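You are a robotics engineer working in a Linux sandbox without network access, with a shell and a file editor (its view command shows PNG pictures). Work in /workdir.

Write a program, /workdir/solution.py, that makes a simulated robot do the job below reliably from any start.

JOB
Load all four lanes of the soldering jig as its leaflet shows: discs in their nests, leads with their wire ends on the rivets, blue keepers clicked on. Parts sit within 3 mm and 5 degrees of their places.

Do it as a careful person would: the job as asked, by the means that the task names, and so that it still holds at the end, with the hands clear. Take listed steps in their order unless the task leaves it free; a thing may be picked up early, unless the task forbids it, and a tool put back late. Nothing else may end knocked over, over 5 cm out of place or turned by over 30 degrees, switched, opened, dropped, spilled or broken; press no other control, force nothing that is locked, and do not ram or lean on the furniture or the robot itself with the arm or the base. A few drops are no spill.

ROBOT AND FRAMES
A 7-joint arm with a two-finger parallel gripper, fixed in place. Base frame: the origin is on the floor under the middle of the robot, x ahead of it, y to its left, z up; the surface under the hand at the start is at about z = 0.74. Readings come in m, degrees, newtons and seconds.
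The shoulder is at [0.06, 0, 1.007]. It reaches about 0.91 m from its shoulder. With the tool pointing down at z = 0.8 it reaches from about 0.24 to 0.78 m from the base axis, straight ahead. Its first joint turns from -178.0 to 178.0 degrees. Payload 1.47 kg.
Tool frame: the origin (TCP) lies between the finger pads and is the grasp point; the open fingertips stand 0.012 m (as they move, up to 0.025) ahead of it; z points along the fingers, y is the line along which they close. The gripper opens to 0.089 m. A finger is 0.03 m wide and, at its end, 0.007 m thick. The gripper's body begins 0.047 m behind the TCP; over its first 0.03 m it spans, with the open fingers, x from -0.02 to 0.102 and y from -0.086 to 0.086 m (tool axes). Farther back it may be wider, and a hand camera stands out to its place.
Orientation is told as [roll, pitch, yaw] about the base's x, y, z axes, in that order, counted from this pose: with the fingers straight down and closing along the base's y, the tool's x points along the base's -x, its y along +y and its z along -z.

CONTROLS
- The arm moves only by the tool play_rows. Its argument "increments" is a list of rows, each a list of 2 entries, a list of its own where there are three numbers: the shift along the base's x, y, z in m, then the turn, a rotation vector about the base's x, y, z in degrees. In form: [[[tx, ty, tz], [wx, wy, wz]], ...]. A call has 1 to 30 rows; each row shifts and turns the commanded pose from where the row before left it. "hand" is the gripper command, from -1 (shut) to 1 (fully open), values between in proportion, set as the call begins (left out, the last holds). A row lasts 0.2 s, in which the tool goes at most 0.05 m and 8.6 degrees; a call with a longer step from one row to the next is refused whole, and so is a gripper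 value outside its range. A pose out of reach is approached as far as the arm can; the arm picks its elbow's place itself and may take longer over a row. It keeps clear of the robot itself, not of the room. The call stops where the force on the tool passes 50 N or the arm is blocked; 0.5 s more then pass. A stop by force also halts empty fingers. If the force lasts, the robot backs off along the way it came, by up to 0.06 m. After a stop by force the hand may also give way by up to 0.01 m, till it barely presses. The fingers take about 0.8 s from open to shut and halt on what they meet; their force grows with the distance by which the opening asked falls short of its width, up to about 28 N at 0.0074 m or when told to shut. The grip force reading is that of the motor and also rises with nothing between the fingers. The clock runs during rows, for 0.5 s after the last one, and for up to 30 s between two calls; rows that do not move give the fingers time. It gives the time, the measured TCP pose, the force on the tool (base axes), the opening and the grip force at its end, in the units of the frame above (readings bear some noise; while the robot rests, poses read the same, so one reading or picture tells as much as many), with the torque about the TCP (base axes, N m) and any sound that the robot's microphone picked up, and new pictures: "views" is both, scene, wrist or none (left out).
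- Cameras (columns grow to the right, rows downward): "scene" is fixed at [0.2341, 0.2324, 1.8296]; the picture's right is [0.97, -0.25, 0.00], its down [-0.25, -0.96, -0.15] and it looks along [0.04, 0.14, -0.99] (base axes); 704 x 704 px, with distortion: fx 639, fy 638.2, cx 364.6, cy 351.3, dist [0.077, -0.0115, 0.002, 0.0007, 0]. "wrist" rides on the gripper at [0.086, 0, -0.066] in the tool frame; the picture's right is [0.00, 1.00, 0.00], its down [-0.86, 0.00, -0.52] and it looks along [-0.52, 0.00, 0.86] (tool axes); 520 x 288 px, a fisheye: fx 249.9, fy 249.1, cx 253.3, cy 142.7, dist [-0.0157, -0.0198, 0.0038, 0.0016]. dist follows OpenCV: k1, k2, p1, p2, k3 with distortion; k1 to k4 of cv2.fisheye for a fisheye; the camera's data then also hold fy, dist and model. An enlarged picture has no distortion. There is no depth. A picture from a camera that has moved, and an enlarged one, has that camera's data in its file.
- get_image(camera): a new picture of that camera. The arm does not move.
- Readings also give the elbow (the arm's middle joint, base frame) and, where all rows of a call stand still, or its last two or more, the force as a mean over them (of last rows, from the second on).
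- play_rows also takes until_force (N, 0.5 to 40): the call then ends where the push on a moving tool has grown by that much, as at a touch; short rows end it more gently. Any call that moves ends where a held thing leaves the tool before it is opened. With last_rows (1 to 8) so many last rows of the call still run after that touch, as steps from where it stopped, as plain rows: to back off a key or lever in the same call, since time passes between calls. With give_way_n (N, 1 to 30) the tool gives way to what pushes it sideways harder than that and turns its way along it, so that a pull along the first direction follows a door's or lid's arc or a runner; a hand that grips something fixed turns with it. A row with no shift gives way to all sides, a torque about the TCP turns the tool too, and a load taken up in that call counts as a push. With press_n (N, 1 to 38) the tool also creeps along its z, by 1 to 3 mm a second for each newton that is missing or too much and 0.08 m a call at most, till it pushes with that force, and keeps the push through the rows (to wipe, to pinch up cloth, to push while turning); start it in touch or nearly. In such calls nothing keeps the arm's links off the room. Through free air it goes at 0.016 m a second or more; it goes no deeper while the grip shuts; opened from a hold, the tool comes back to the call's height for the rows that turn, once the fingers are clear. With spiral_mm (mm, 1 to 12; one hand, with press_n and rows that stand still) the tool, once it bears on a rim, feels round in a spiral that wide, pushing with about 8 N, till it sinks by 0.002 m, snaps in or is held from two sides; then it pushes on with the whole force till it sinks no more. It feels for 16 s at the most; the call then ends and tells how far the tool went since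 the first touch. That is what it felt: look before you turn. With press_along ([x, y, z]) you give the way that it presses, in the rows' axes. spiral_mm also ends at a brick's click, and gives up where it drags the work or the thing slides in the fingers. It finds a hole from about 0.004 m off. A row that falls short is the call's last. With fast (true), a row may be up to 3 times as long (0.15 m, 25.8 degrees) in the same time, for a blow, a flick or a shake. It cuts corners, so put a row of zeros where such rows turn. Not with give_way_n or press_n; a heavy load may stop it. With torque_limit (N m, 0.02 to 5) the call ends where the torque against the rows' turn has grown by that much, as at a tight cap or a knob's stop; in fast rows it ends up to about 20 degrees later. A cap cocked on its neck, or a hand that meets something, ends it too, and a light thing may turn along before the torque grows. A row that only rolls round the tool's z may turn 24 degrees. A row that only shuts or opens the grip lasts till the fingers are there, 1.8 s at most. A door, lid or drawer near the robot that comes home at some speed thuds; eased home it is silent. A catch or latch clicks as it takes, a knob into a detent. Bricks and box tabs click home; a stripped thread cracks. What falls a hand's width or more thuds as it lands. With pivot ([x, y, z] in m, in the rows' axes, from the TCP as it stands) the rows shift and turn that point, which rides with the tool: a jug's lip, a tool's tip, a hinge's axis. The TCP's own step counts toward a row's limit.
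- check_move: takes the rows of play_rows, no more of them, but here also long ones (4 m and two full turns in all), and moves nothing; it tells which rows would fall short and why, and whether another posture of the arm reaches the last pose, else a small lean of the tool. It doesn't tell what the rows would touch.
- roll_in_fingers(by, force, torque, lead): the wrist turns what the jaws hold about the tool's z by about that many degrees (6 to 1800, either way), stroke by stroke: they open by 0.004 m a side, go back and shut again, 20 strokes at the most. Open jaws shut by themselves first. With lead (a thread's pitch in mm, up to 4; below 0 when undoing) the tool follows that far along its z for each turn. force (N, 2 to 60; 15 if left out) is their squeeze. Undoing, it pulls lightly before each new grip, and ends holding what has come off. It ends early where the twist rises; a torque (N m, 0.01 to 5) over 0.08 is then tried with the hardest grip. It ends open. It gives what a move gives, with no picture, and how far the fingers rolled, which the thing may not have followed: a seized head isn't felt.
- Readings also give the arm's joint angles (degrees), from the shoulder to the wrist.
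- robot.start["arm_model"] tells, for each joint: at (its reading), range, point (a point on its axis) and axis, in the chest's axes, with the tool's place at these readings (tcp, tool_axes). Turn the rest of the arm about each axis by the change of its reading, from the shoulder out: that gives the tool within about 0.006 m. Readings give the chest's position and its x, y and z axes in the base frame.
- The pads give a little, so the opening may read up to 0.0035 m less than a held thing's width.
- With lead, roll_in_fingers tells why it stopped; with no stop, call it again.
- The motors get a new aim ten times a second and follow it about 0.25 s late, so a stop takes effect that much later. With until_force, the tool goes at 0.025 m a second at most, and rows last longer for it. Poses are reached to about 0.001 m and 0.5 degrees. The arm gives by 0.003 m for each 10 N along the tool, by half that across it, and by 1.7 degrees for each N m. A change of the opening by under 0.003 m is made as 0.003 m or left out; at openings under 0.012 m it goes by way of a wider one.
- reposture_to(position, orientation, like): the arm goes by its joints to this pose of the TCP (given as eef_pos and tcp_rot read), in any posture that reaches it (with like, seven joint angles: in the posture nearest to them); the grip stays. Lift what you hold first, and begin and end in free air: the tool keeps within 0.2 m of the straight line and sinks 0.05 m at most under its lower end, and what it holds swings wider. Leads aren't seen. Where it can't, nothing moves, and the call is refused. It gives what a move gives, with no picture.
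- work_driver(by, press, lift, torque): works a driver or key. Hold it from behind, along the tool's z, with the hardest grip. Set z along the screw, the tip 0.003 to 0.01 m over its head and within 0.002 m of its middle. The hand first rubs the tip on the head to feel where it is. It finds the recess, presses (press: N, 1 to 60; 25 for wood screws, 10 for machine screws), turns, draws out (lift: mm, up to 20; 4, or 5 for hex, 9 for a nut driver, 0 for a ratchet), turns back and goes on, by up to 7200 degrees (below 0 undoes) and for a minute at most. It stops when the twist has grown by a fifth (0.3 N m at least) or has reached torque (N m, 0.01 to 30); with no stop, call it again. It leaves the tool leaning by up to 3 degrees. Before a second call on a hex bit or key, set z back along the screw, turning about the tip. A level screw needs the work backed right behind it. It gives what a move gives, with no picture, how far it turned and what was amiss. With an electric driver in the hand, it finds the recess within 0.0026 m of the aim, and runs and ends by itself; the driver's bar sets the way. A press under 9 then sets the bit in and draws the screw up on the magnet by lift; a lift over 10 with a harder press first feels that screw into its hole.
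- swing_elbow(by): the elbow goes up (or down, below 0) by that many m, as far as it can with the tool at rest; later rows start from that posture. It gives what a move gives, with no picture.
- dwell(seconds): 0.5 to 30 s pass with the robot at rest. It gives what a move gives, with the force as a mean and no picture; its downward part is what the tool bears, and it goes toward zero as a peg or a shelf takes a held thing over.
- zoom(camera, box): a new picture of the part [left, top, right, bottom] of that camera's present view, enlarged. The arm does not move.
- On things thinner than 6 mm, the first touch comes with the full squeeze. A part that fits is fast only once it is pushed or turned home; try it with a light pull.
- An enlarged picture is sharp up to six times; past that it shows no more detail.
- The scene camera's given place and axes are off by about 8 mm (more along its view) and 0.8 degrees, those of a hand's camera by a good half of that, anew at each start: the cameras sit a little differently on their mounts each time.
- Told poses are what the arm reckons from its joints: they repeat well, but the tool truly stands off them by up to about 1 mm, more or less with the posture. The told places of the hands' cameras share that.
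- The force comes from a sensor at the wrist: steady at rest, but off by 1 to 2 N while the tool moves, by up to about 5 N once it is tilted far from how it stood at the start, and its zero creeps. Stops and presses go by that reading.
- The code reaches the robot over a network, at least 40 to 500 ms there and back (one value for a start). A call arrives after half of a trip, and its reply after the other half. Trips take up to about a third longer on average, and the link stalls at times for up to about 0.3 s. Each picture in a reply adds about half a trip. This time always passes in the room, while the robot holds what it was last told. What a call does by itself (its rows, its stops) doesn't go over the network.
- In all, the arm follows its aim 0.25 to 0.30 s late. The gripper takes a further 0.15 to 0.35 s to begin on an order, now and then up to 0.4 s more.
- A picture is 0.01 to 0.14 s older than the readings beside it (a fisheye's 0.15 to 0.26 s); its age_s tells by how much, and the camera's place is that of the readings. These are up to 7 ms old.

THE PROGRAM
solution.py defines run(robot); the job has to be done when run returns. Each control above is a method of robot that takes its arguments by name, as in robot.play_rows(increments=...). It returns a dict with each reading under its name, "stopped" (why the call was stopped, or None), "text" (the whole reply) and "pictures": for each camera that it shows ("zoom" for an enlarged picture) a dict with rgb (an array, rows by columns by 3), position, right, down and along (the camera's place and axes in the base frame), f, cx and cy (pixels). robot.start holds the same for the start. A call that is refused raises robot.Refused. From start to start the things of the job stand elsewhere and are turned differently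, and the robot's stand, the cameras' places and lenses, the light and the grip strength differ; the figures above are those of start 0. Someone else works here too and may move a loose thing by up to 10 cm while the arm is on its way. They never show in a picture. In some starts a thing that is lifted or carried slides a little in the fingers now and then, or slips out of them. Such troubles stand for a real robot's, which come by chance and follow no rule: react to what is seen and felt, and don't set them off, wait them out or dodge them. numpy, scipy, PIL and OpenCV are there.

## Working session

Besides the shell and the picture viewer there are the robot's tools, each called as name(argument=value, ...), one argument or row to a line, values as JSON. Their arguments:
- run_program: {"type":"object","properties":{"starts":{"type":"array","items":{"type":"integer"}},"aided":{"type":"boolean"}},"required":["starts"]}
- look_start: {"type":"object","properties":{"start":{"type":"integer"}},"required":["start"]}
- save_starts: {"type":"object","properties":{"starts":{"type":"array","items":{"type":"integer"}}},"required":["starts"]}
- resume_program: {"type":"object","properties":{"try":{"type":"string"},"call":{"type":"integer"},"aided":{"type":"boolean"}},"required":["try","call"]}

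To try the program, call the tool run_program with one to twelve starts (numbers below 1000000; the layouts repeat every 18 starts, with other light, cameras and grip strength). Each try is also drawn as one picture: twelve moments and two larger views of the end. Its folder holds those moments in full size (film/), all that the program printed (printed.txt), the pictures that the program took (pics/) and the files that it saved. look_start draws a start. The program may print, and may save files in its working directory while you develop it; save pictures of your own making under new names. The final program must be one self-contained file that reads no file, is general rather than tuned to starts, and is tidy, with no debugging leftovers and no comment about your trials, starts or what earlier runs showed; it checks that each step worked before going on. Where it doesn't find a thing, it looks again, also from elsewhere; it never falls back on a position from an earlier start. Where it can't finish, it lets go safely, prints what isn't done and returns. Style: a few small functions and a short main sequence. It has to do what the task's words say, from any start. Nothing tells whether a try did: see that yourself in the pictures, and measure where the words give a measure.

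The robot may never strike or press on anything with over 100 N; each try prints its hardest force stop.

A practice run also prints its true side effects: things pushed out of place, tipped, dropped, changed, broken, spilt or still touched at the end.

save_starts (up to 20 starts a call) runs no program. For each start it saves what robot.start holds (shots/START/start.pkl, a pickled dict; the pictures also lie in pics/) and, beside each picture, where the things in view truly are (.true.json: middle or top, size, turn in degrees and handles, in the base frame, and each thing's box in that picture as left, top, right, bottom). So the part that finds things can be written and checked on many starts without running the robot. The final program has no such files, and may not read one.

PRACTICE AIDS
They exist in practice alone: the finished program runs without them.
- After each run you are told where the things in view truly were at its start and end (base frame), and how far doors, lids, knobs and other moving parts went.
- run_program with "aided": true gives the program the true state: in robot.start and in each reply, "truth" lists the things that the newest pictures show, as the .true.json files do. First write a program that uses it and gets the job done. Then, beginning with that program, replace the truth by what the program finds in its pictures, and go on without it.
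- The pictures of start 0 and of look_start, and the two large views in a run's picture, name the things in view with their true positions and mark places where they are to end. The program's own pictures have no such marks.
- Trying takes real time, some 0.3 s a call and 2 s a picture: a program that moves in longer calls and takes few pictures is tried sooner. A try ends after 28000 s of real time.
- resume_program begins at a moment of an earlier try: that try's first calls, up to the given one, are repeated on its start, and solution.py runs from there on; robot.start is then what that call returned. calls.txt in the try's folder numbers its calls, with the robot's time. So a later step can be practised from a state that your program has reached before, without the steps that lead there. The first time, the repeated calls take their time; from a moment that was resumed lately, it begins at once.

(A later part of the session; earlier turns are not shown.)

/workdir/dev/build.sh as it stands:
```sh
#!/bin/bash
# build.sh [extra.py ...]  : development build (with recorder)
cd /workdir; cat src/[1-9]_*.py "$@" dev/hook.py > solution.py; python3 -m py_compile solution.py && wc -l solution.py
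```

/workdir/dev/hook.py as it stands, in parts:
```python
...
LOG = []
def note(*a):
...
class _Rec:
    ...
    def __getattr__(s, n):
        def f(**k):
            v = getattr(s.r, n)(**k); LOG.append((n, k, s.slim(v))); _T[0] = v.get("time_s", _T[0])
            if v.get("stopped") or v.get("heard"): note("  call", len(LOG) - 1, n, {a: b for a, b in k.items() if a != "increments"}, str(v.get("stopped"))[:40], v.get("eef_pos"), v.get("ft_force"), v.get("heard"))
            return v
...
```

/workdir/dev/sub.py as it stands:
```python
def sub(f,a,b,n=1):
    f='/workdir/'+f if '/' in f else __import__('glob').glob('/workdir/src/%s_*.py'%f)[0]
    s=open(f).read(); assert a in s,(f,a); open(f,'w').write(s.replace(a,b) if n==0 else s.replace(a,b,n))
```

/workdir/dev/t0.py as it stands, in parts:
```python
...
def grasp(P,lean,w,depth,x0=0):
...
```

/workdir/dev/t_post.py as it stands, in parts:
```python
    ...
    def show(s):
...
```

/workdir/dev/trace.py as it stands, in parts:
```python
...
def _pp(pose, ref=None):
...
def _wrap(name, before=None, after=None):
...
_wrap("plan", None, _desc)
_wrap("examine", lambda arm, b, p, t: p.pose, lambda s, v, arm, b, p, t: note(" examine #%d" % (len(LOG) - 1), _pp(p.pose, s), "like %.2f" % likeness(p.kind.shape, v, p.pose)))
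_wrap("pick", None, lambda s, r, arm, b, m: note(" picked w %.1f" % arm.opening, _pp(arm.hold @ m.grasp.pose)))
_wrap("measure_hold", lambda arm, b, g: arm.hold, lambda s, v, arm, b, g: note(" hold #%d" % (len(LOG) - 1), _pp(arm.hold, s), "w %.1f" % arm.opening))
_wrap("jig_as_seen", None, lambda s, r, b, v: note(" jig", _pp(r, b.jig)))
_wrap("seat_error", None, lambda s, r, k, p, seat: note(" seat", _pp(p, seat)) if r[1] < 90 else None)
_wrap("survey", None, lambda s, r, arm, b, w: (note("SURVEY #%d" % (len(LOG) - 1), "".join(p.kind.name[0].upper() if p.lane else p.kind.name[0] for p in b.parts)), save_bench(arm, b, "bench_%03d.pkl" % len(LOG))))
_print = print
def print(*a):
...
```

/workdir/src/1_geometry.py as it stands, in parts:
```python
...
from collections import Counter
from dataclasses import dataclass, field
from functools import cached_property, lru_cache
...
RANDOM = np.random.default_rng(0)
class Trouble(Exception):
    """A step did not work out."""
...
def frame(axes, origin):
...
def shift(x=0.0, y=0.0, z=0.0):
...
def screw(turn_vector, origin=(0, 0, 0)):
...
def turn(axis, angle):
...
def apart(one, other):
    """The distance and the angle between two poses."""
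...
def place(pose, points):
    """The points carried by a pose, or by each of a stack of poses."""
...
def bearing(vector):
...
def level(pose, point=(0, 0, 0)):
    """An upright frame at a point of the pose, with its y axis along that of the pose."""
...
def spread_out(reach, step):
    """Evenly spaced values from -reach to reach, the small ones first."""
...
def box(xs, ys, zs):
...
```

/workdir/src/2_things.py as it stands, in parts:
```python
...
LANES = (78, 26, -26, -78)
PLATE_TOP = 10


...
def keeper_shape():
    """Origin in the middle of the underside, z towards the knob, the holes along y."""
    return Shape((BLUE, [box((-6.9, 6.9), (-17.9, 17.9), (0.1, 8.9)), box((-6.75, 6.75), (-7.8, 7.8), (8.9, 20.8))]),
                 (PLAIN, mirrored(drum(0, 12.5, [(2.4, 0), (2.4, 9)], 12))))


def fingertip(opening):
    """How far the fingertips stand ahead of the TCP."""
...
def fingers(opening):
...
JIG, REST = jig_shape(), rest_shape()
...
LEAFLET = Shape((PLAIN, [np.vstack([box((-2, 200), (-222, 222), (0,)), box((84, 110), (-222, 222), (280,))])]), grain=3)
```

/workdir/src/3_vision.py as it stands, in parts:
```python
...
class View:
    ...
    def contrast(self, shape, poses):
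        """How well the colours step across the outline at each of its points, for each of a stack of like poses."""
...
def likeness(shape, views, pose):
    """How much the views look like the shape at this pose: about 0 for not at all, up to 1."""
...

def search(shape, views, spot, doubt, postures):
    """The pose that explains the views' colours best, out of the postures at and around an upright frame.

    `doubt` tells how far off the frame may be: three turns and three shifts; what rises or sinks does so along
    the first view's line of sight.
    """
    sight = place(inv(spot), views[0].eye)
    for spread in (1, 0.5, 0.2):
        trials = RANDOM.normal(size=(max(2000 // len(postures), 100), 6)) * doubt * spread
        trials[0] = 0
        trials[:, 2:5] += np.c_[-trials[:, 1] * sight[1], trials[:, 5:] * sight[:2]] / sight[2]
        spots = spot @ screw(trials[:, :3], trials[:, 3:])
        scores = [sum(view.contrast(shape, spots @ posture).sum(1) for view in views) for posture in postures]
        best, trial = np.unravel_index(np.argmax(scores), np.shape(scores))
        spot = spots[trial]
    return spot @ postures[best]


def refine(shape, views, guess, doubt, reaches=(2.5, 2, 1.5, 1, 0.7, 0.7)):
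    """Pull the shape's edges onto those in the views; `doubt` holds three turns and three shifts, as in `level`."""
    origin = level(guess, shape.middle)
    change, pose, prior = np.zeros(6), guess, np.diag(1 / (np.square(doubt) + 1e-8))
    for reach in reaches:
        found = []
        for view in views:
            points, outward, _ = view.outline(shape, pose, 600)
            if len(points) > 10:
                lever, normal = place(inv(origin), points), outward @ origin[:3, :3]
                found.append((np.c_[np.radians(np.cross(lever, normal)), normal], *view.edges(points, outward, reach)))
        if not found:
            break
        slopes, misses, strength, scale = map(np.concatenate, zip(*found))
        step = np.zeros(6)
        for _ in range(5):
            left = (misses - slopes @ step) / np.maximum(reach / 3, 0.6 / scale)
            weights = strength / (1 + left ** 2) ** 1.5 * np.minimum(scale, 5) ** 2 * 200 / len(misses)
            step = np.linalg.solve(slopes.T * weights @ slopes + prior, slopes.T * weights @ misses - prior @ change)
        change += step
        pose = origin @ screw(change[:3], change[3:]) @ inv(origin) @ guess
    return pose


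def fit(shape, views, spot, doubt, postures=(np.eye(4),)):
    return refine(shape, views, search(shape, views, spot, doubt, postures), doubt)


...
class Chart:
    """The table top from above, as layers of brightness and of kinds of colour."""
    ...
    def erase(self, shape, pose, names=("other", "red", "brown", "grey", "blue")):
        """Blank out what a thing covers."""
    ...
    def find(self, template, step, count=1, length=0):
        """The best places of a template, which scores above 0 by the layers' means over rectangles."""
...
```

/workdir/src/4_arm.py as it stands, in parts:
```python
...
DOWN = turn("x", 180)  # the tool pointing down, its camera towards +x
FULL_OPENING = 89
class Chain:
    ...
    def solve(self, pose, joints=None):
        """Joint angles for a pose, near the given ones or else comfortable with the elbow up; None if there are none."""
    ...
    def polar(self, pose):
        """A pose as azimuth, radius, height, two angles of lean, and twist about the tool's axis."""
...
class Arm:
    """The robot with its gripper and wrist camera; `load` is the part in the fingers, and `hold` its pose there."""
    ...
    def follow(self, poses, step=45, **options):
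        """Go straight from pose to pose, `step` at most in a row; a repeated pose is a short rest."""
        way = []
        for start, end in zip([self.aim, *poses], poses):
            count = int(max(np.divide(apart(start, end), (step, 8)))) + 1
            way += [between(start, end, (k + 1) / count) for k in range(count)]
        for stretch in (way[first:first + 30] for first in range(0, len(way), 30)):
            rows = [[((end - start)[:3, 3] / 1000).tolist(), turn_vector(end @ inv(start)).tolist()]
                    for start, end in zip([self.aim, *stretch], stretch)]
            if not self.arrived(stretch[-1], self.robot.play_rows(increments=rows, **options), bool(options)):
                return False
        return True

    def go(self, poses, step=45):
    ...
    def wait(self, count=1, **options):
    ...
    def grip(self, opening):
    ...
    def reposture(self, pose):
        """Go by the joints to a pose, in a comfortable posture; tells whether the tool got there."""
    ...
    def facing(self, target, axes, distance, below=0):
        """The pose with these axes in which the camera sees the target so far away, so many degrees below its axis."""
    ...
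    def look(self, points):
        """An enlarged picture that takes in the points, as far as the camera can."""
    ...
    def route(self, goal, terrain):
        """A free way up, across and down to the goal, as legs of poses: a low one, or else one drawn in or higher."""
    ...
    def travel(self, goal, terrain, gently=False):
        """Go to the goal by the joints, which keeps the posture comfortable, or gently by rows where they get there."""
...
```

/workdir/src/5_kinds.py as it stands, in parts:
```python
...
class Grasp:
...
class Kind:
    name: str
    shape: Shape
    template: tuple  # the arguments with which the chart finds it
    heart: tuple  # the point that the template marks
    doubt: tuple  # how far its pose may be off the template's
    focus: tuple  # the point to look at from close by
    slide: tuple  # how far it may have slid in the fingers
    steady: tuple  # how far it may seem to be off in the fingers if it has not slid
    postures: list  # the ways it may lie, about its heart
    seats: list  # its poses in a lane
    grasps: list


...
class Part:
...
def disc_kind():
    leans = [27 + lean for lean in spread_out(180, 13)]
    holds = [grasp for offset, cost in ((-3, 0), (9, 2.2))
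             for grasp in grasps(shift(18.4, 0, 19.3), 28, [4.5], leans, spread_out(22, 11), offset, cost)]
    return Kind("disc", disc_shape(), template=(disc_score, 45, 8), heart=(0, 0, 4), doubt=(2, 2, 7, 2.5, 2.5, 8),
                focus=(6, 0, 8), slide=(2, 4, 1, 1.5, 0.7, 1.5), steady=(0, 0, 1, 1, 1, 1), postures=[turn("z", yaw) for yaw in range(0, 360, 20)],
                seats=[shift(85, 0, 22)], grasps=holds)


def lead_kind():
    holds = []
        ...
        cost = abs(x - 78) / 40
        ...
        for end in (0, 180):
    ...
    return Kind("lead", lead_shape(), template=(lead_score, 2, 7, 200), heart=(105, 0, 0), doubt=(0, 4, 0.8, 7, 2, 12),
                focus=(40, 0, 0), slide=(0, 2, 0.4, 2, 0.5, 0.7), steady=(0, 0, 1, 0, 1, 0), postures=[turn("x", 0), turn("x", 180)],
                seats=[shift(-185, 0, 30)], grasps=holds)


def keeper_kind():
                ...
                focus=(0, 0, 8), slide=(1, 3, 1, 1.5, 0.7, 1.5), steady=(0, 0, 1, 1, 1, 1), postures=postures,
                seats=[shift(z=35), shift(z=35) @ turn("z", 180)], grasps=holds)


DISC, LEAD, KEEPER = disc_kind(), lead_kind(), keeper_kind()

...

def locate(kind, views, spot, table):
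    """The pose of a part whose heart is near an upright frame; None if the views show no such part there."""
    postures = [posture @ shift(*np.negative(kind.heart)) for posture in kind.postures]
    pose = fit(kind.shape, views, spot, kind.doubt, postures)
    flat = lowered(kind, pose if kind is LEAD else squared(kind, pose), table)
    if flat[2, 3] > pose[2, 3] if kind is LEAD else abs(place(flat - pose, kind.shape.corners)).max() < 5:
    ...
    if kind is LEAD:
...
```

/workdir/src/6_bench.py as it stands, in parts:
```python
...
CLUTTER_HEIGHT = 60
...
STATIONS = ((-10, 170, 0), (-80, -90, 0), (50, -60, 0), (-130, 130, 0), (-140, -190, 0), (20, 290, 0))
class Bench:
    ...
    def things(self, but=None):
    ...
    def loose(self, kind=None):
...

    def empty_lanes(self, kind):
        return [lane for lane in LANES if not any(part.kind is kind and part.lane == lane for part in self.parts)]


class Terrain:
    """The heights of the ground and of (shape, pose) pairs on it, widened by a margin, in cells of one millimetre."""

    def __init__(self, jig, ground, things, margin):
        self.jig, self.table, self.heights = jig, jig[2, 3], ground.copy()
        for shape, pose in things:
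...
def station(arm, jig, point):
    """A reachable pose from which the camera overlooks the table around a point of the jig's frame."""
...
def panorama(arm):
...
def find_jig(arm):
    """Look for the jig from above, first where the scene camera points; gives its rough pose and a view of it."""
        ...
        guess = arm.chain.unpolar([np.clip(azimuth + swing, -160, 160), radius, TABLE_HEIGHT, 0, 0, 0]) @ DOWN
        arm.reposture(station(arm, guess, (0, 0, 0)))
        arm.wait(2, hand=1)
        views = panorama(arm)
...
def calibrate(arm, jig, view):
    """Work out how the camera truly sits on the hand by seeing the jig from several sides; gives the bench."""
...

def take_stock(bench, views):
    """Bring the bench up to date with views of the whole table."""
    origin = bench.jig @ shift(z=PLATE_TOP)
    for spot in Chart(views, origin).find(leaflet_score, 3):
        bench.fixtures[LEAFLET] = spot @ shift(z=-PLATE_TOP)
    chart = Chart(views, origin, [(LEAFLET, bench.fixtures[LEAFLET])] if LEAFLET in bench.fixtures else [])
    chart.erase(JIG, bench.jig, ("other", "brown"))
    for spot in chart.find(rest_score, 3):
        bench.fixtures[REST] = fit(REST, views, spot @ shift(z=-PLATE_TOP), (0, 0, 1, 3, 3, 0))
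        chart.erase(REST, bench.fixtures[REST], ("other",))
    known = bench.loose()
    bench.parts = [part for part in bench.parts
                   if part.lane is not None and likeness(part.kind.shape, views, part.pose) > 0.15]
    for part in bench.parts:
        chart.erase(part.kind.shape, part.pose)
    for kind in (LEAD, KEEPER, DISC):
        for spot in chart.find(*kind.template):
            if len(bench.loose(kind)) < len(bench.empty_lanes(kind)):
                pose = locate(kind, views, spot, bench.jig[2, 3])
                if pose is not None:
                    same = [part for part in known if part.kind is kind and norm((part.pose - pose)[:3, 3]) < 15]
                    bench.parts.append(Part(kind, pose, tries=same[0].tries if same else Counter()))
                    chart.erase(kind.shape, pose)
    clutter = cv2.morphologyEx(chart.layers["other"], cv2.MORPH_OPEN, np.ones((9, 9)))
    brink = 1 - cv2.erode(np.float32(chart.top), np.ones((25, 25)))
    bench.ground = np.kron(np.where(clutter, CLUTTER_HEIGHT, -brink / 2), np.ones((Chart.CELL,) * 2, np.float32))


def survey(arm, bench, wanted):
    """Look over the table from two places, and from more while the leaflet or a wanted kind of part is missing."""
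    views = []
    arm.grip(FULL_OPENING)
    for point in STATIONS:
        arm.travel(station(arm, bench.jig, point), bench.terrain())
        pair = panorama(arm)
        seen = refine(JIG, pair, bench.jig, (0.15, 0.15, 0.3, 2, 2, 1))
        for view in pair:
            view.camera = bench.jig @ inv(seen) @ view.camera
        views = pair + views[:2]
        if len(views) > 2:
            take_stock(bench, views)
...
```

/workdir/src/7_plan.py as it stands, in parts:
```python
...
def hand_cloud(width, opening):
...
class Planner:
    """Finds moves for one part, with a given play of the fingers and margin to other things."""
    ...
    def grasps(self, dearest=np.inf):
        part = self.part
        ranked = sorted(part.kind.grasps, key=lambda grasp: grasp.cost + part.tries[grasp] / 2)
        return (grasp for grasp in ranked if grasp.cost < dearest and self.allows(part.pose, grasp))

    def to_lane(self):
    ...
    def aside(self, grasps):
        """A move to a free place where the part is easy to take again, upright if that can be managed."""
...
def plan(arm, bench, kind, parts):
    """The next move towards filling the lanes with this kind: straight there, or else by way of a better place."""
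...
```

```bash
cd /workdir && cat > src/8_main.py <<'E'
# ---------------------------------------------------------------- handling the parts

def jig_as_seen(bench, views):
    return refine(JIG, views, bench.jig, (0.1, 0.1, 0.2, 1, 1, 0.4), (2, 1.5, 1, 0.7))


def surroundings(shape, poses, margin):
    return np.vstack([place(pose, shape.corners) + side for pose in poses for side in box(*[(-margin, margin)] * 3)])


def examine(arm, bench, part, tool):
    """Measure a part closely from two places, with the hand turned about as it is to hold it; gives the views."""
    target, terrain, views = place(part.pose, part.kind.focus), bench.terrain(), []
    overhead = turn("z", bearing(target - arm.chain.foot[:3, 3])) @ turn("y", -31) @ DOWN
    for axes, distance, side in product((frame(tool[:3, :3], 0), overhead), (175, 240), (0, 65, -65)):
        pose = arm.facing(target, axes, distance, -5) @ shift(y=side)
        if len(views) < 2 and arm.route(pose, terrain):
            arm.travel(pose, terrain)
            views.append(arm.look(surroundings(part.kind.shape, [part.pose], 12)))
            views[-1].covers += bench.things(but=part)
    spot = level(part.pose, part.kind.heart)
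    pose = locate(part.kind, views, spot, bench.jig[2, 3], part.pose) if len(views) == 2 else None
    if pose is None:
        raise Trouble(f"the {part.kind.name} is not where it was")
    part.pose = pose
    for view in views:
        view.covers.append((part.kind.shape, pose))
    return views


def pick(arm, bench, move):
    part, tool = move.part, move.part.pose @ move.grasp.pose
    arm.grip(move.opening)
    arm.travel(shift(z=22) @ tool, bench.terrain(1, but=part))
    if not arm.follow([tool], step=5, until_force=4) and arm.pose[2, 3] > tool[2, 3] + 1.5:
        raise Trouble(f"the fingers met something on their way to the {part.kind.name}")
    arm.grip(0)
    if abs(arm.opening - move.grasp.width) > 2:
        arm.grip(move.opening)
        raise Trouble(f"the fingers did not shut squarely on the {part.kind.name}")
    arm.load, arm.hold = part, inv(arm.pose) @ part.pose
    arm.hold[1, 3] -= (arm.hold @ move.grasp.pose)[1, 3]
    arm.go([shift(z=20) @ arm.aim], step=10)


def measure_hold(arm, bench, goal):
    """See how the part sits in the fingers; gives the view."""
    kind = arm.load.kind
    view = arm.look(surroundings(kind.shape, [arm.pose @ arm.hold, goal], 10))
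    guess = view.tool @ arm.hold
    spot = level(guess, kind.focus)
    steady = refine(kind.shape, [view], guess, kind.steady)
    slid = fit(kind.shape, [view], spot, kind.slide, [inv(spot) @ guess])
    pose = slid if likeness(kind.shape, [view], slid) > likeness(kind.shape, [view], steady) + 0.1 else steady
    note("  steady", _pp(steady, guess), "%.2f" % likeness(kind.shape, [view], steady), "slid", _pp(slid, guess), "%.2f" % likeness(kind.shape, [view], slid))
    if likeness(kind.shape, [view], pose) < 0.25:
        raise Trouble(f"the {kind.name} has turned in the fingers")
    arm.hold = inv(view.tool) @ pose
    view.covers += [(kind.shape, pose), *bench.things(but=arm.load)]
    return view


def lower(arm, tool):
    """Bring the held part down until it touches; tells whether it got as deep as it should."""
    arm.go([shift(z=17) @ tool] * 2, step=5)
    arm.follow([shift(z=-2) @ tool], step=4, until_force=3)
    return arm.pose[2, 3] < tool[2, 3] + 4.5


def insert(arm, goal):
    """Feel the held part into its seat: a keeper round about its pins, the others to and fro along the lane."""
    kind = arm.load.kind
    for nudge in [0] if kind is KEEPER else spread_out(5, 1.2):
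        tool = goal @ shift(nudge) @ inv(arm.hold)
        if lower(arm, tool):
            return
    if kind is KEEPER:
        arm.wait(5, press_n=12, spiral_mm=4)
    if arm.pose[2, 3] > tool[2, 3] + 4.5:
        raise Trouble(f"the {kind.name} did not go into its place")


def put(arm, bench, move):
    part, goal = move.part, move.goal
    terrain = bench.terrain(1, but=part)
    arm.travel(shift(z=20) @ goal @ inv(arm.hold), terrain, gently=True)
    view = measure_hold(arm, bench, goal)
    tool = goal @ inv(arm.hold)
    if terrain.gap(place(tool, hand_cloud(move.grasp.width, move.opening))) < -1 or arm.chain.solve(tool) is None:
        raise Trouble(f"the {part.kind.name} has slid too far in the fingers")
    arm.heard = ""
    if move.lane is None:
        lower(arm, tool)
    else:
        insert(arm, jig_as_seen(bench, [view]) @ inv(bench.jig) @ goal)
    arm.load, part.pose = None, move.settled
    arm.grip(move.opening)
    arm.follow([shift(z=25) @ arm.aim], step=12)


def click_on(arm, bench, seat):
    """Press on a keeper's knob with the shut fingers."""
    terrain, top = bench.terrain(1), seat @ shift(z=KNOB_TOP + fingertip(0))
    arm.grip(0)
    tools = sorted((top @ turn("z", end) @ DOWN for end in (0, 180)), key=lambda pose: abs(arm.chain.polar(pose)[5]))
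    tool = next((pose for pose in tools if arm.route(shift(z=10) @ pose, terrain)), tools[0])
    arm.travel(shift(z=10) @ tool, terrain)
    arm.follow([shift(z=-3) @ tool], step=4, until_force=4)
    note("  touch %.1f" % (arm.pose - tool)[2, 3], arm.reading["ft_force"])
    arm.wait(8, press_n=32)
    note("  press %.1f" % (arm.pose - tool)[2, 3], arm.reading["ft_force"], arm.heard)
    arm.follow([shift(z=25) @ tool], step=12)
    if not arm.heard.endswith(("snap", "click")):
        raise Trouble("the keeper did not click")


def secure(arm, bench, part, views):
    """Tells whether a part that was just examined sits in a lane; if so, a keeper is clicked on, and the lane noted."""
    kind, jig = part.kind, jig_as_seen(bench, views)
    middle = shift(*kind.shape.middle)
    for lane, seat in product(bench.empty_lanes(kind), kind.seats):
        seat = shift(y=lane) @ seat
        off, askew = apart(part.pose @ middle, jig @ seat @ middle)
        if off < 20 and askew < 90: note(" seat", _pp(part.pose @ middle, jig @ seat @ middle))
        if off < kind.tolerance and askew < 4:
            if kind is KEEPER:
                click_on(arm, bench, jig @ seat)
            part.pose, part.lane = bench.jig @ seat, lane
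            return True
    return False


def advance(arm, bench, kind):
    """Make one move towards filling the lanes with this kind of part."""
    move = plan(arm, bench, kind, bench.loose())
    part = move.part
    views = examine(arm, bench, part, part.pose @ move.grasp.pose)
    if part.kind is kind and secure(arm, bench, part, views):
        return
    move = plan(arm, bench, kind, [part])
    part.tries[move.grasp] += 1
    pick(arm, bench, move)
    put(arm, bench, move)
    if move.lane is not None and not secure(arm, bench, part, examine(arm, bench, part, move.goal @ move.grasp.pose)):
        raise Trouble(f"the {kind.name} does not sit in its place")


def let_go(arm, bench):
    """Set down what the fingers still hold, on the bare table if that can be reached, and rise."""
    part = arm.load
    if part:
        grasp, part.pose = Grasp(inv(arm.hold), arm.opening, 0), arm.pose @ arm.hold
        with suppress(Trouble):
            if move := Planner(arm, bench, part, *FITS[0]).aside([grasp]):
                arm.travel(shift(z=25) @ move.goal @ grasp.pose, bench.terrain(1, but=part), gently=True)
        with suppress(Trouble):
            arm.follow([shift(z=-80) @ arm.aim], step=5, until_force=3)
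            arm.load = None
            arm.grip(arm.opening + 14)
    with suppress(Trouble):
        arm.follow([shift(z=40) @ arm.aim], step=15)


def load_lanes(arm, bench):
    """Load kind after kind, looking over the table after each kind and after each trouble, until all is in place."""
    setbacks = 0
    for _ in range(40):
        try:
            survey(arm, bench)
            if not (kind := bench.next_kind()):
                return
            for _ in range(12):
                if bench.empty_lanes(kind):
                    advance(arm, bench, kind)
                    setbacks = 0
        except Trouble as trouble:
            print(f"Setback: {trouble}.")
            let_go(arm, bench)
            if (setbacks := setbacks + 1) == 7:
                return


def run(robot):
    arm = Arm(robot)
    try:
        bench = calibrate(arm, *find_jig(arm))
    except Trouble as trouble:
        return print(f"Nothing is loaded: {trouble}.")
    load_lanes(arm, bench)
    missing = [f"{len(bench.empty_lanes(kind))} {kind.name}(s)" for kind in KINDS if bench.empty_lanes(kind)]
    print(f"Not loaded: {', '.join(missing)}." if missing else "All four lanes are loaded.")
E
python3 - <<'E'
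exec(open('/workdir/dev/sub.py').read())
sub('1','from dataclasses','from contextlib import suppress\nfrom dataclasses')
sub('4','''        for stretch in (way[first:first + 30] for first in range(0, len(way), 30)):''','''        feeling = "until_force" in options or "press_n" in options
        for stretch in (way[first:first + 30] for first in range(0, len(way), 30)):''')
sub('4','bool(options)','feeling')
sub('2','PLATE_TOP = 10','PLATE_TOP = 10\nKNOB_TOP = 20.8')
sub('2','(8.9, 20.8))','(8.9, KNOB_TOP))')
sub('5','''    seats: list  # its poses in a lane
''','''    seats: list  # its poses in a lane
    tolerance: float  # how far off its seat it may seem to be
''')
sub('5','seats=[shift(85, 0, 22)],','seats=[shift(85, 0, 22)], tolerance=2.2,')
sub('5','seats=[shift(-185, 0, 30)],','seats=[shift(-185, 0, 30)], tolerance=2.5,')
sub('5','turn("z", 180)], grasps','turn("z", 180)], tolerance=3.5, grasps')
sub('5','slide=(0, 2, 0.4, 2, 0.5, 0.7)','slide=(0, 2, 0.4, 0, 0.5, 0.7)')
sub('5','DISC, LEAD, KEEPER = disc_kind(), lead_kind(), keeper_kind()','KINDS = DISC, LEAD, KEEPER = disc_kind(), lead_kind(), keeper_kind()')
sub('6','''    def empty_lanes(self, kind):
        return [lane for lane in LANES if not any(part.kind is kind and part.lane == lane for part in self.parts)]
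''','''    def empty_lanes(self, kind):
        return [lane for lane in LANES if not any(part.kind is kind and part.lane == lane for part in self.parts)]

    def next_kind(self):
        return next((kind for kind in KINDS if self.empty_lanes(kind)), None)

    def lacks(self, kind):
        return len(self.loose(kind)) < len(self.empty_lanes(kind))
''')
sub('7','''        ranked = sorted(part.kind.grasps, key=lambda grasp: grasp.cost + part.tries[grasp] / 2)
''','''        ranked = sorted(part.kind.grasps, key=lambda grasp: grasp.cost + part.tries[grasp] / 2
                        + abs(self.chain.polar(part.pose @ grasp.pose)[5]) / 1000)
''')
E
grep -n "examine" runs/014_start7/log.txt runs/014_start14/log.txt runs/013_start14/log.txt runs/013_start7/log.txt| awk '{if ($NF<0.5) print}' | cut -c1-150; ls runs/014_start17/bench* runs/014_start7/bench* runs/014_start14/bench*
```

```text
runs/014_start7/log.txt:47: 265.2  examine #123 [-8.1 -0.8 -4.6] [0.  1.1 0.3] like 0.36
runs/014_start7/log.txt:59: 320.2  examine #153 [-1.7  0.  -0.6] [-0.   0.2 -0.1] like 0.49
runs/014_start7/log.txt:128: 659.6  examine #312 [13.  -3.4 14.4] [ -0.1 -99.7   0.8] like 0.45
runs/014_start7/log.txt:210:1081.8  examine #492 [-3.6 -0.8  0.3] [ 4.3  6.6 86.5] like 0.35
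runs/014_start14/log.txt:60: 304.1  examine #152 [ 0.7 -0.3  0.2] [-0.   5.4  0. ] like 0.38
runs/014_start14/log.txt:90: 387.4  examine #209 [-0.9  0.5 -0.6] [ 0.   0.4 -0.4] like 0.47
runs/014_start14/log.txt:102: 435.2  examine #236 [-1.5  0.2 -4.7] [-0.   5.4 -0.3] like 0.44
runs/014_start14/log.txt:109: 456.1  examine #251 [-13.5   0.3 -14.4] [ 0.  -0.3 -0.1] like 0.43
runs/014_start14/log.txt:114: 484.6  examine #263 [-1.9  0.7 -1. ] [-0.   0.3 -0.4] like 0.45
runs/014_start14/log.txt:121: 505.2  examine #278 [-0.1  0.5  0.8] [-0.   0.1 -0.2] like 0.47
runs/013_start14/log.txt:23: 171.5  examine #79 [-0.7 -0.4  0. ] [ 0. -0. -1.] like 0.42
runs/013_start14/log.txt:52: 321.4  examine #157 [-8.5 -3.8 -1.9] [9.6 0.9 1.3] like 0.42
runs/013_start14/log.txt:57: 343.5  examine #172 [ 8.4 -0.   8.4] [-4.7  7.5  0.4] like 0.47
runs/013_start14/log.txt:170: 837.3  examine #446 [ 1.  -0.5  0.4] [-10.2   1.1   0.2] like 0.49
runs/013_start14/log.txt:176: 858.4  examine #461 [6.6 0.1 9.5] [-11.4   1.7   0.4] like 0.48
runs/013_start14/log.txt:228:1101.1  examine #593 [-0.   0.1 -0.1] [-165.9    0.3    1.1] like 0.48
runs/013_start14/log.txt:236:1149.2  examine #620 [-15.1   0.2 -13.5] [173.9   0.   -0.2] like 0.43
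runs/013_start14/log.txt:240:1174.6  examine #632 [-2.   0.9 -2. ] [17.5 -0.6 -0.3] like 0.46
runs/013_start14/log.txt:251:1221.5  examine #659 [-0.5  0.5 -1. ] [-1.6  0.4 -0.2] like 0.47
runs/013_start14/log.txt:257:1242.1  examine #674 [-1.8  0.1 10.4] [-13.7   2.1  -0.1] like 0.48
runs/013_start14/log.txt:273:1312.7  examine #713 [-0.9  0.3 -0.9] [157.8  -0.4   0. ] like 0.48
runs/013_start14/log.txt:276:1338.0  examine #725 [ 3.2  0.2 -1.2] [21.3 -0.1 -0.1] like 0.49
runs/013_start14/log.txt:282:1358.9  examine #740 [-3.5  0.2 11.3] [170.9  -0.1  -3.4] like 0.48
runs/013_start7/log.txt:50: 347.9  examine #156 [ 2.4  0.  11.2] [10.6  2.5 -0.5] like 0.45
runs/013_start7/log.txt:64: 440.7  examine #195 [ 1.8 -0.2 10.4] [11.5  2.6 -0.2] like 0.49
runs/013_start7/log.txt:80: 531.4  examine #234 [-0.1 -0.8 -2.4] [-1.1 -0.4  0.1] like 0.46
runs/013_start7/log.txt:91: 586.9  examine #261 [-1.6 -0.5 -4.4] [ 7.7 -1.2  0. ] like 0.45
runs/013_start7/log.txt:102: 642.1  examine #288 [0.6 0.5 1.4] [ 8.1  1.2 -0.7] like 0.44
runs/013_start7/log.txt:113: 698.8  examine #315 [0.4 0.  0.4] [-11.4   0.9  -0.3] like 0.48
runs/013_start7/log.txt:124: 756.4  examine #342 [-0.2  0.4  0.1] [-6.5  0.9 -0.5] like 0.47
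runs/013_start7/log.txt:130: 779.9  examine #357 [-1.5  0.  10.2] [ 8.4  2.5 -0.3] like 0.47
runs/013_start7/log.txt:145: 867.3  examine #396 [-0.9  0.3 -0.7] [-9.1  0.2 -0.4] like 0.48
runs/013_start7/log.txt:189:1092.8  examine #504 [7.9 0.5 2.3] [-9.9  1.5 -0.1] like 0.44
runs/013_start7/log.txt:200:1148.2  examine #531 [0.8 0.1 0.2] [ 0.7  0.7 -0.3] like 0.47
runs/013_start7/log.txt:206:1172.0  examine #546 [-2.3  0.1 10.1] [-11.8   2.5   0.1] like 0.47
runs/013_start7/log.txt:221:1257.0  examine #585 [ 0.2  0.5 -0.1] [-9.9  0.7 -0.4] like 0.45
runs/013_start7/log.txt:246:1383.8  examine #648 [-1.7 -0.2 10.6] [10.   2.4 -0.5] like 0.46
runs/013_start7/log.txt:251:1413.4  examine #660 [ 2.2  0.4 -2.2] [-169.2    0.7    0.2] like 0.42
runs/013_start7/log.txt:254:1445.0  examine #672 [-0.2 -0.  -0.1] [10.4  0.4 -0.4] like 0.49
runs/013_start7/log.txt:271:1523.0  examine #714 [-0.9  0.6  0.2] [-11.2   0.5  -0.3] like 0.45
runs/013_start7/log.txt:282:1576.5  examine #741 [-0.6 -0.4 -0. ] [ 6.3 -0.1 -0.2] like 0.48
runs/014_start14/bench_019.pkl
runs/014_start14/bench_122.pkl
runs/014_start14/bench_149.pkl
runs/014_start14/bench_233.pkl
runs/014_start14/bench_260.pkl
runs/014_start14/bench_286.pkl
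runs/014_start14/bench_321.pkl
runs/014_start14/bench_340.pkl
runs/014_start14/bench_378.pkl
runs/014_start14/bench_452.pkl
runs/014_start14/bench_483.pkl
runs/014_start14/bench_549.pkl
runs/014_start17/bench_019.pkl
runs/014_start17/bench_058.pkl
runs/014_start17/bench_137.pkl
runs/014_start17/bench_157.pkl
runs/014_start17/bench_177.pkl
runs/014_start17/bench_197.pkl
runs/014_start17/bench_208.pkl
runs/014_start17/bench_228.pkl
runs/014_start17/bench_248.pkl
runs/014_start17/bench_268.pkl
runs/014_start17/bench_288.pkl
runs/014_start17/bench_308.pkl
runs/014_start7/bench_019.pkl
runs/014_start7/bench_120.pkl
runs/014_start7/bench_200.pkl
runs/014_start7/bench_245.pkl
runs/014_start7/bench_292.pkl
runs/014_start7/bench_324.pkl
runs/014_start7/bench_436.pkl
runs/014_start7/bench_468.pkl
runs/014_start7/bench_529.pkl
runs/014_start7/bench_549.pkl
runs/014_start7/bench_563.pkl
```

```bash
cd /workdir && python3 - <<'E'
exec(open('/workdir/dev/sub.py').read())
s=open('src/3_vision.py').read()
i=s.index('def search('); j=s.index('def refine(')
s=s[:i]+'''def search(shape, views, spot, posture, doubt, count):
    """Try the shape in a posture at frames around an upright one; gives the best score, its frame and the posture.

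    `doubt` tells how far off the frame may be: three turns and three shifts; what rises or sinks does so along
    the first view's line of sight.
    """
    sight = place(inv(spot), views[0].eye)
    trials = RANDOM.normal(size=(count, 6)) * doubt
    trials[0] = 0
    trials[:, 2:5] += np.c_[-trials[:, 1] * sight[1], trials[:, 5:] * sight[:2]] / sight[2]
    spots = spot @ screw(trials[:, :3], trials[:, 3:])
    scores = sum(view.contrast(shape, spots @ posture).sum(1) for view in views)
    return scores.max(), spots[scores.argmax()], posture


'''+s[j:]
s=s.replace('''    return refine(shape, views, search(shape, views, spot, doubt, postures), doubt)
''','''    """The pose that explains the views best, out of the postures at and around an upright frame."""
    best = [(0, spot, posture) for posture in postures]
    for spread, kept in ((1, 8), (0.7, 4), (0.4, 2), (0.2, 1)):
        count = max(2000 // len(best), 150)
        found = [search(shape, views, near, posture, spread * np.array(doubt), count) for _, near, posture in best]
        best = sorted(found, key=lambda entry: -entry[0])[:kept]
    return refine(shape, views, best[0][1] @ best[0][2], doubt)
''')
open('src/3_vision.py','w').write(s)
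sub('5','''def locate(kind, views, spot, table):
    """The pose of a part whose heart is near an upright frame; None if the views show no such part there."""
    postures = [posture @ shift(*np.negative(kind.heart)) for posture in kind.postures]
    pose = fit(kind.shape, views, spot, kind.doubt, postures)
''','''def locate(kind, views, spot, table, *expected):
    """The pose of a part whose heart is near an upright frame; None if the views show no such part there."""
    postures = [posture @ shift(*np.negative(kind.heart)) for posture in kind.postures]
    poses = [refine(kind.shape, views, pose, kind.doubt) for pose in expected]
    poses.append(fit(kind.shape, views, spot, kind.doubt, postures))
    pose = max(poses, key=lambda candidate: likeness(kind.shape, views, candidate))
''')
s=open('src/6_bench.py').read()
i=s.index('def take_stock(')
s=s[:i]+'''def take_stock(bench, views):
    """Add to the bench what the views of the table show; the newest ones come first."""
    origin = bench.jig @ shift(z=PLATE_TOP)
    for spot in Chart(views, origin).find(leaflet_score, 3):
        bench.fixtures[LEAFLET] = spot @ shift(z=-PLATE_TOP)
    chart = Chart(views, origin, [(LEAFLET, bench.fixtures[LEAFLET])] if LEAFLET in bench.fixtures else [])
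    chart.erase(JIG, bench.jig, ("other", "brown"))
    for spot in chart.find(rest_score, 3):
        bench.fixtures[REST] = fit(REST, views[:4], spot @ shift(z=-PLATE_TOP), (0, 0, 1, 3, 3, 0))
        chart.erase(REST, bench.fixtures[REST], ("other",))
    for part in bench.parts:
        chart.erase(part.kind.shape, part.pose)
    for kind in (LEAD, KEEPER, DISC):
        for spot in chart.find(*kind.template) if bench.lacks(kind) else ():
            if bench.lacks(kind) and (pose := locate(kind, views[:4], spot, bench.jig[2, 3])) is not None:
                bench.parts.append(Part(kind, pose))
                chart.erase(kind.shape, pose)
    clutter = cv2.morphologyEx(chart.layers["other"], cv2.MORPH_OPEN, np.ones((9, 9)))
    brink = 1 - cv2.erode(np.float32(chart.top), np.ones((25, 25)))
    bench.ground = np.kron(np.where(clutter, CLUTTER_HEIGHT, -brink / 2), np.ones((Chart.CELL,) * 2, np.float32))


def overlook(arm, bench, point):
    """Views of the table from one of the stations, set right by the jig that they show."""
    arm.travel(station(arm, bench.jig, point), bench.terrain())
    views = panorama(arm)
    seen = refine(JIG, views, bench.jig, (0.15, 0.15, 0.3, 2, 2, 1))
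    for view in views:
        view.camera = bench.jig @ inv(seen) @ view.camera
    return views


def survey(arm, bench):
    """Find the loose parts afresh, from more places while something is missing, and see that the rest are in place."""
    arm.grip(FULL_OPENING)
    views = overlook(arm, bench, STATIONS[0])
    views = overlook(arm, bench, STATIONS[1]) + views
    known = bench.loose()
    bench.parts = [part for part in bench.parts if part.lane is not None
                   and not any(part.lane in bench.empty_lanes(kind) for kind in KINDS[:KINDS.index(part.kind)])]
    for part in bench.parts:
        if likeness(part.kind.shape, views, part.pose) < 0.15:
            part.lane = None
    take_stock(bench, views)
    for point in STATIONS[2:]:
        if LEAFLET not in bench.fixtures or any(bench.lacks(kind) for kind in (LEAD, bench.next_kind() or LEAD)):
            views = overlook(arm, bench, point) + views
            take_stock(bench, views)
    for part, before in product(bench.loose(), known):
        if part.kind is before.kind and apart(part.pose, before.pose)[0] < 15:
            part.tries = before.tries
    if LEAFLET not in bench.fixtures:
        raise Trouble("the leaflet was not found")


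'''
s=s.replace('''        arm.reposture(station(arm, guess, (0, 0, 0)))
        arm.wait(2, hand=1)''','''        arm.reposture(station(arm, guess, (0, 0, 0)))
        arm.grip(FULL_OPENING)''')
open('src/6_bench.py','w').write(s)
s=open('dev/trace.py').read()
s=s.replace('''_wrap("examine", lambda arm, b, p, t: p.pose, lambda s, v, arm, b, p, t: note(" examine #%d" % (len(LOG) - 1), _pp(p.pose, s), "like %.2f" % likeness(p.kind.shape, v, p.pose)))
''','''LOCS = []
def _loc(s, r, kind, views, spot, table, *exp):
    names = {k.shape: k.name for k in KINDS}
    LOCS.append(dict(call=len(LOG) - 1, kind=kind.name, spot=spot, table=table, exp=exp, pose=r, views=[(v.call, v.camera, [(names[c], p) for c, p in v.covers[1:]]) for v in views]))
    _pickle.dump(LOCS, open("locs.pkl", "wb"))
    if exp: note(" examine #%d" % (len(LOG) - 1), kind.name, *(["none"] if r is None else [_pp(r, exp[0]), "like %.2f" % likeness(kind.shape, views, r)]))
_wrap("locate", None, _loc)
_zoom = Arm.zoom
def _z(self, *a):
    v = _zoom(self, *a); v.call = len(LOG) - 1; return v
Arm.zoom = _z
_wrap("take_stock", lambda b, v: note(" stock", ["%s%.2f" % (p.kind.name[0], likeness(p.kind.shape, v[:4], p.pose)) for p in b.parts]), lambda s, r, b, v: note(" stock", ["%s%.2f" % (p.kind.name[0], likeness(p.kind.shape, v[:4], p.pose)) for p in b.loose()]))
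''')
s=s.replace('''_wrap("seat_error", None, lambda s, r, k, p, seat: note(" seat", _pp(p, seat)) if r[1] < 90 else None)\n''','').replace('lambda s, r, arm, b, w:','lambda s, r, arm, b:')
open('dev/trace.py','w').write(s)
E
dev/build.sh dev/save_bench.py dev/trace.py; python3 dev/p1.py q 0 1 2 3 4 5 6 7 8 9 10 11 12 13 14 15 16 17 2>&1 | cut -c1-150
```

```text
1360 solution.py
0
   2.7s keeper5 c4.0 o14 lane None pick [734   9 -34  15] put [646  12 -33  20] at [  71 -148] tilt 90
   DDDDLLLLkKkkKkKkK
1
   1.9s disc11 c2.6 o14 lane None pick [782 -10 -23 155] put [ 522    9  -23 -159] at [-106 -218] tilt 0
   3.0s keeper4 c1.2 o14 lane None pick [697   0   0   1] put [559   0   0 -21] at [ -87 -259] tilt 90
   DDDdDLLLLkkKkKkKkK
2
   2.2s lead2 c1.5 o14 lane None pick [551  -6   3   4] put [613   0   0  19] at [ 113 -203] tilt 0
   1.0s lead3 c2.5 o14 lane None pick [675  -1   0 151] put [471   0   0   0] at [ -66 -174] tilt 0
   1.0s keeper5 c2.2 o13 lane None pick [ 267    0    0 -167] put [531   0   0  10] at [ -62 -242] tilt 90
   DDDDLLlLlLkKkkKkKkK
3
   0.6s lead3 c2.5 o14 lane None pick [560  -4  -1 174] put [496   0   0   0] at [ 73 281] tilt 0
   DDDDLLLlLkKkKkKkK
4
   0.1s lead2 c1.2 o14 lane 78 pick [485   8  -3 -29] put [397   0   0 -12] at [-185   78] tilt 0
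   DDDDLLLLkKkKkKkK
5
   0.4s disc9 c5.6 o14 lane None pick [ 668   29   -3 -116] put [550   2 -29 163] at [ 131 -269] tilt 0
   1.3s lead2 c4.7 o8 lane None pick [522   8 -12  52] put [635   6 -19  59] at [ 150 -135] tilt 0
   2.0s lead0 c2.8 o14 lane None pick [731   2  -9 -75] put [425  13  -5 -21] at [-105 -179] tilt 0
   2.1s lead3 c5.0 o14 lane None pick [786  -3 -18 -64] put [402   8 -19 -20] at [-105 -179] tilt 0
   0.9s keeper5 c2.2 o14 lane None pick [ 496    0    0 -130] put [534   0   0  20] at [  93 -187] tilt 89
   DDDdDlLLlLlLkKkkKkKkK
6
   0.6s disc10 c2.2 o14 lane None pick [737  27 -10  90] put [560  -2 -29  17] at [ -65 -193] tilt 0
   0.8s keeper5 c3.2 o14 lane None pick [734   6 -19  18] put [545   0 -20   0] at [ -63 -163] tilt 89
   DDDdDLLLLkKkkKkKkK
7
   0.7s disc8 c1.3 o14 lane None pick [672   1   1 149] put [571   0  -1   0] at [ 101 -152] tilt 0
   1.1s keeper7 c1.2 o14 lane None pick [377   0   0  -8] put [509   0   0 -21] at [  32 -247] tilt 89
   DDDdDLLLLkKkKkKkkK
8
   0.6s disc9 c1.9 o14 lane None pick [ 760    2  -12 -170] put [576   0  12   0] at [ -91 -161] tilt 0
   0.9s lead3 c5.6 o14 lane None pick [721 -20  -3 -34] put [478  -7 -19  21] at [-195 -176] tilt 0
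   DDDdDLLLlLkKkKkKkK
9
   0.3s lead3 c0.1 o14 lane None pick [545   8   0  12] put [531   0   0  42] at [-153 -257] tilt 0
   0.6s disc9 c2.2 o14 lane None pick [711 -27 -10 -90] put [535   2 -29 -17] at [ -65 -157] tilt 0
   1.1s keeper4 c2.2 o13 lane None pick [479   0   0   4] put [556   0   0  10] at [ -48 -198] tilt 89
   DDDldDLLLLkkKkKkKkK
10
   0.1s lead3 c1.1 o14 lane 78 pick [449  -1  -4 156] put [338   0   0 -14] at [-185   78] tilt 0
   1.0s keeper7 c1.2 o14 lane None pick [386   0   0   1] put [509   0   0 -21] at [  23 -224] tilt 89
   DDDDLLLLKkKkKkkK
11
   0.1s disc10 c1.3 o14 lane -26 pick [664   1   1 148] put [640   0  -1  -6] at [ 85 -26] tilt 0
   DDDDLLLLkKkKkKkK
12
   0.8s lead3 c2.0 o14 lane None pick [428  -8  -2   8] put [520   0   0  20] at [  42 -271] tilt 0
   1.0s keeper5 c1.2 o14 lane None pick [ 620    0    0 -166] put [534   0   0  21] at [ 92 153] tilt 89
   DDDDLLLlLkKkkKkKkK
13
   0.2s disc11 c1.2 o14 lane -26 pick [480  -3  27   7] put [ 564    4  -27 -172] at [ 84 -26] tilt 0
   0.9s keeper4 c2.2 o13 lane None pick [ 647    0    0 -122] put [556   0   0 -10] at [  30 -198] tilt 89
   DDDDLLLLkkKkKkKkK
14
   1.2s disc11 c1.9 o14 lane None pick [745  -7 -10 145] put [576   0  12   0] at [   1 -189] tilt 0
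   DDDdDLLLLkKkKkKkK
15
   0.1s disc9 c1.3 o14 lane 26 pick [685   0   1 168] put [690   0  -1   7] at [85 25] tilt 0
   1.9s keeper5 c3.2 o14 lane None pick [778   8 -18  23] put [552   7 -19  20] at [ -96 -173] tilt 90
   1.3s keeper6 c4.0 o14 lane None pick [766   5 -35   7] put [646  12 -33  20] at [   6 -193] tilt 90
   0.7s keeper7 c3.2 o13 lane None pick [751 -11 -17 -32] put [548   3 -20  10] at [-139 -227] tilt 89
   DDDDLLLLkKkkKkkKkk
16
   0.5s disc8 c3.4 o14 lane None pick [ 732   24  -16 -104] put [ 560   -2  -29 -163] at [   2 -190] tilt 0
   0.3s lead3 c2.0 o4 lane 78 pick [530   2  -3 150] put [520   0   0 -14] at [-185   77] tilt 0
   DDDdDLLLLkKkKkKkK
17
   0.2s lead0 c1.6 o14 lane -78 pick [731 -12  -7 -54] put [530  -1 -15  -2] at [-185  -78] tilt 0
   DDDDLLLLKkKkKkK
```

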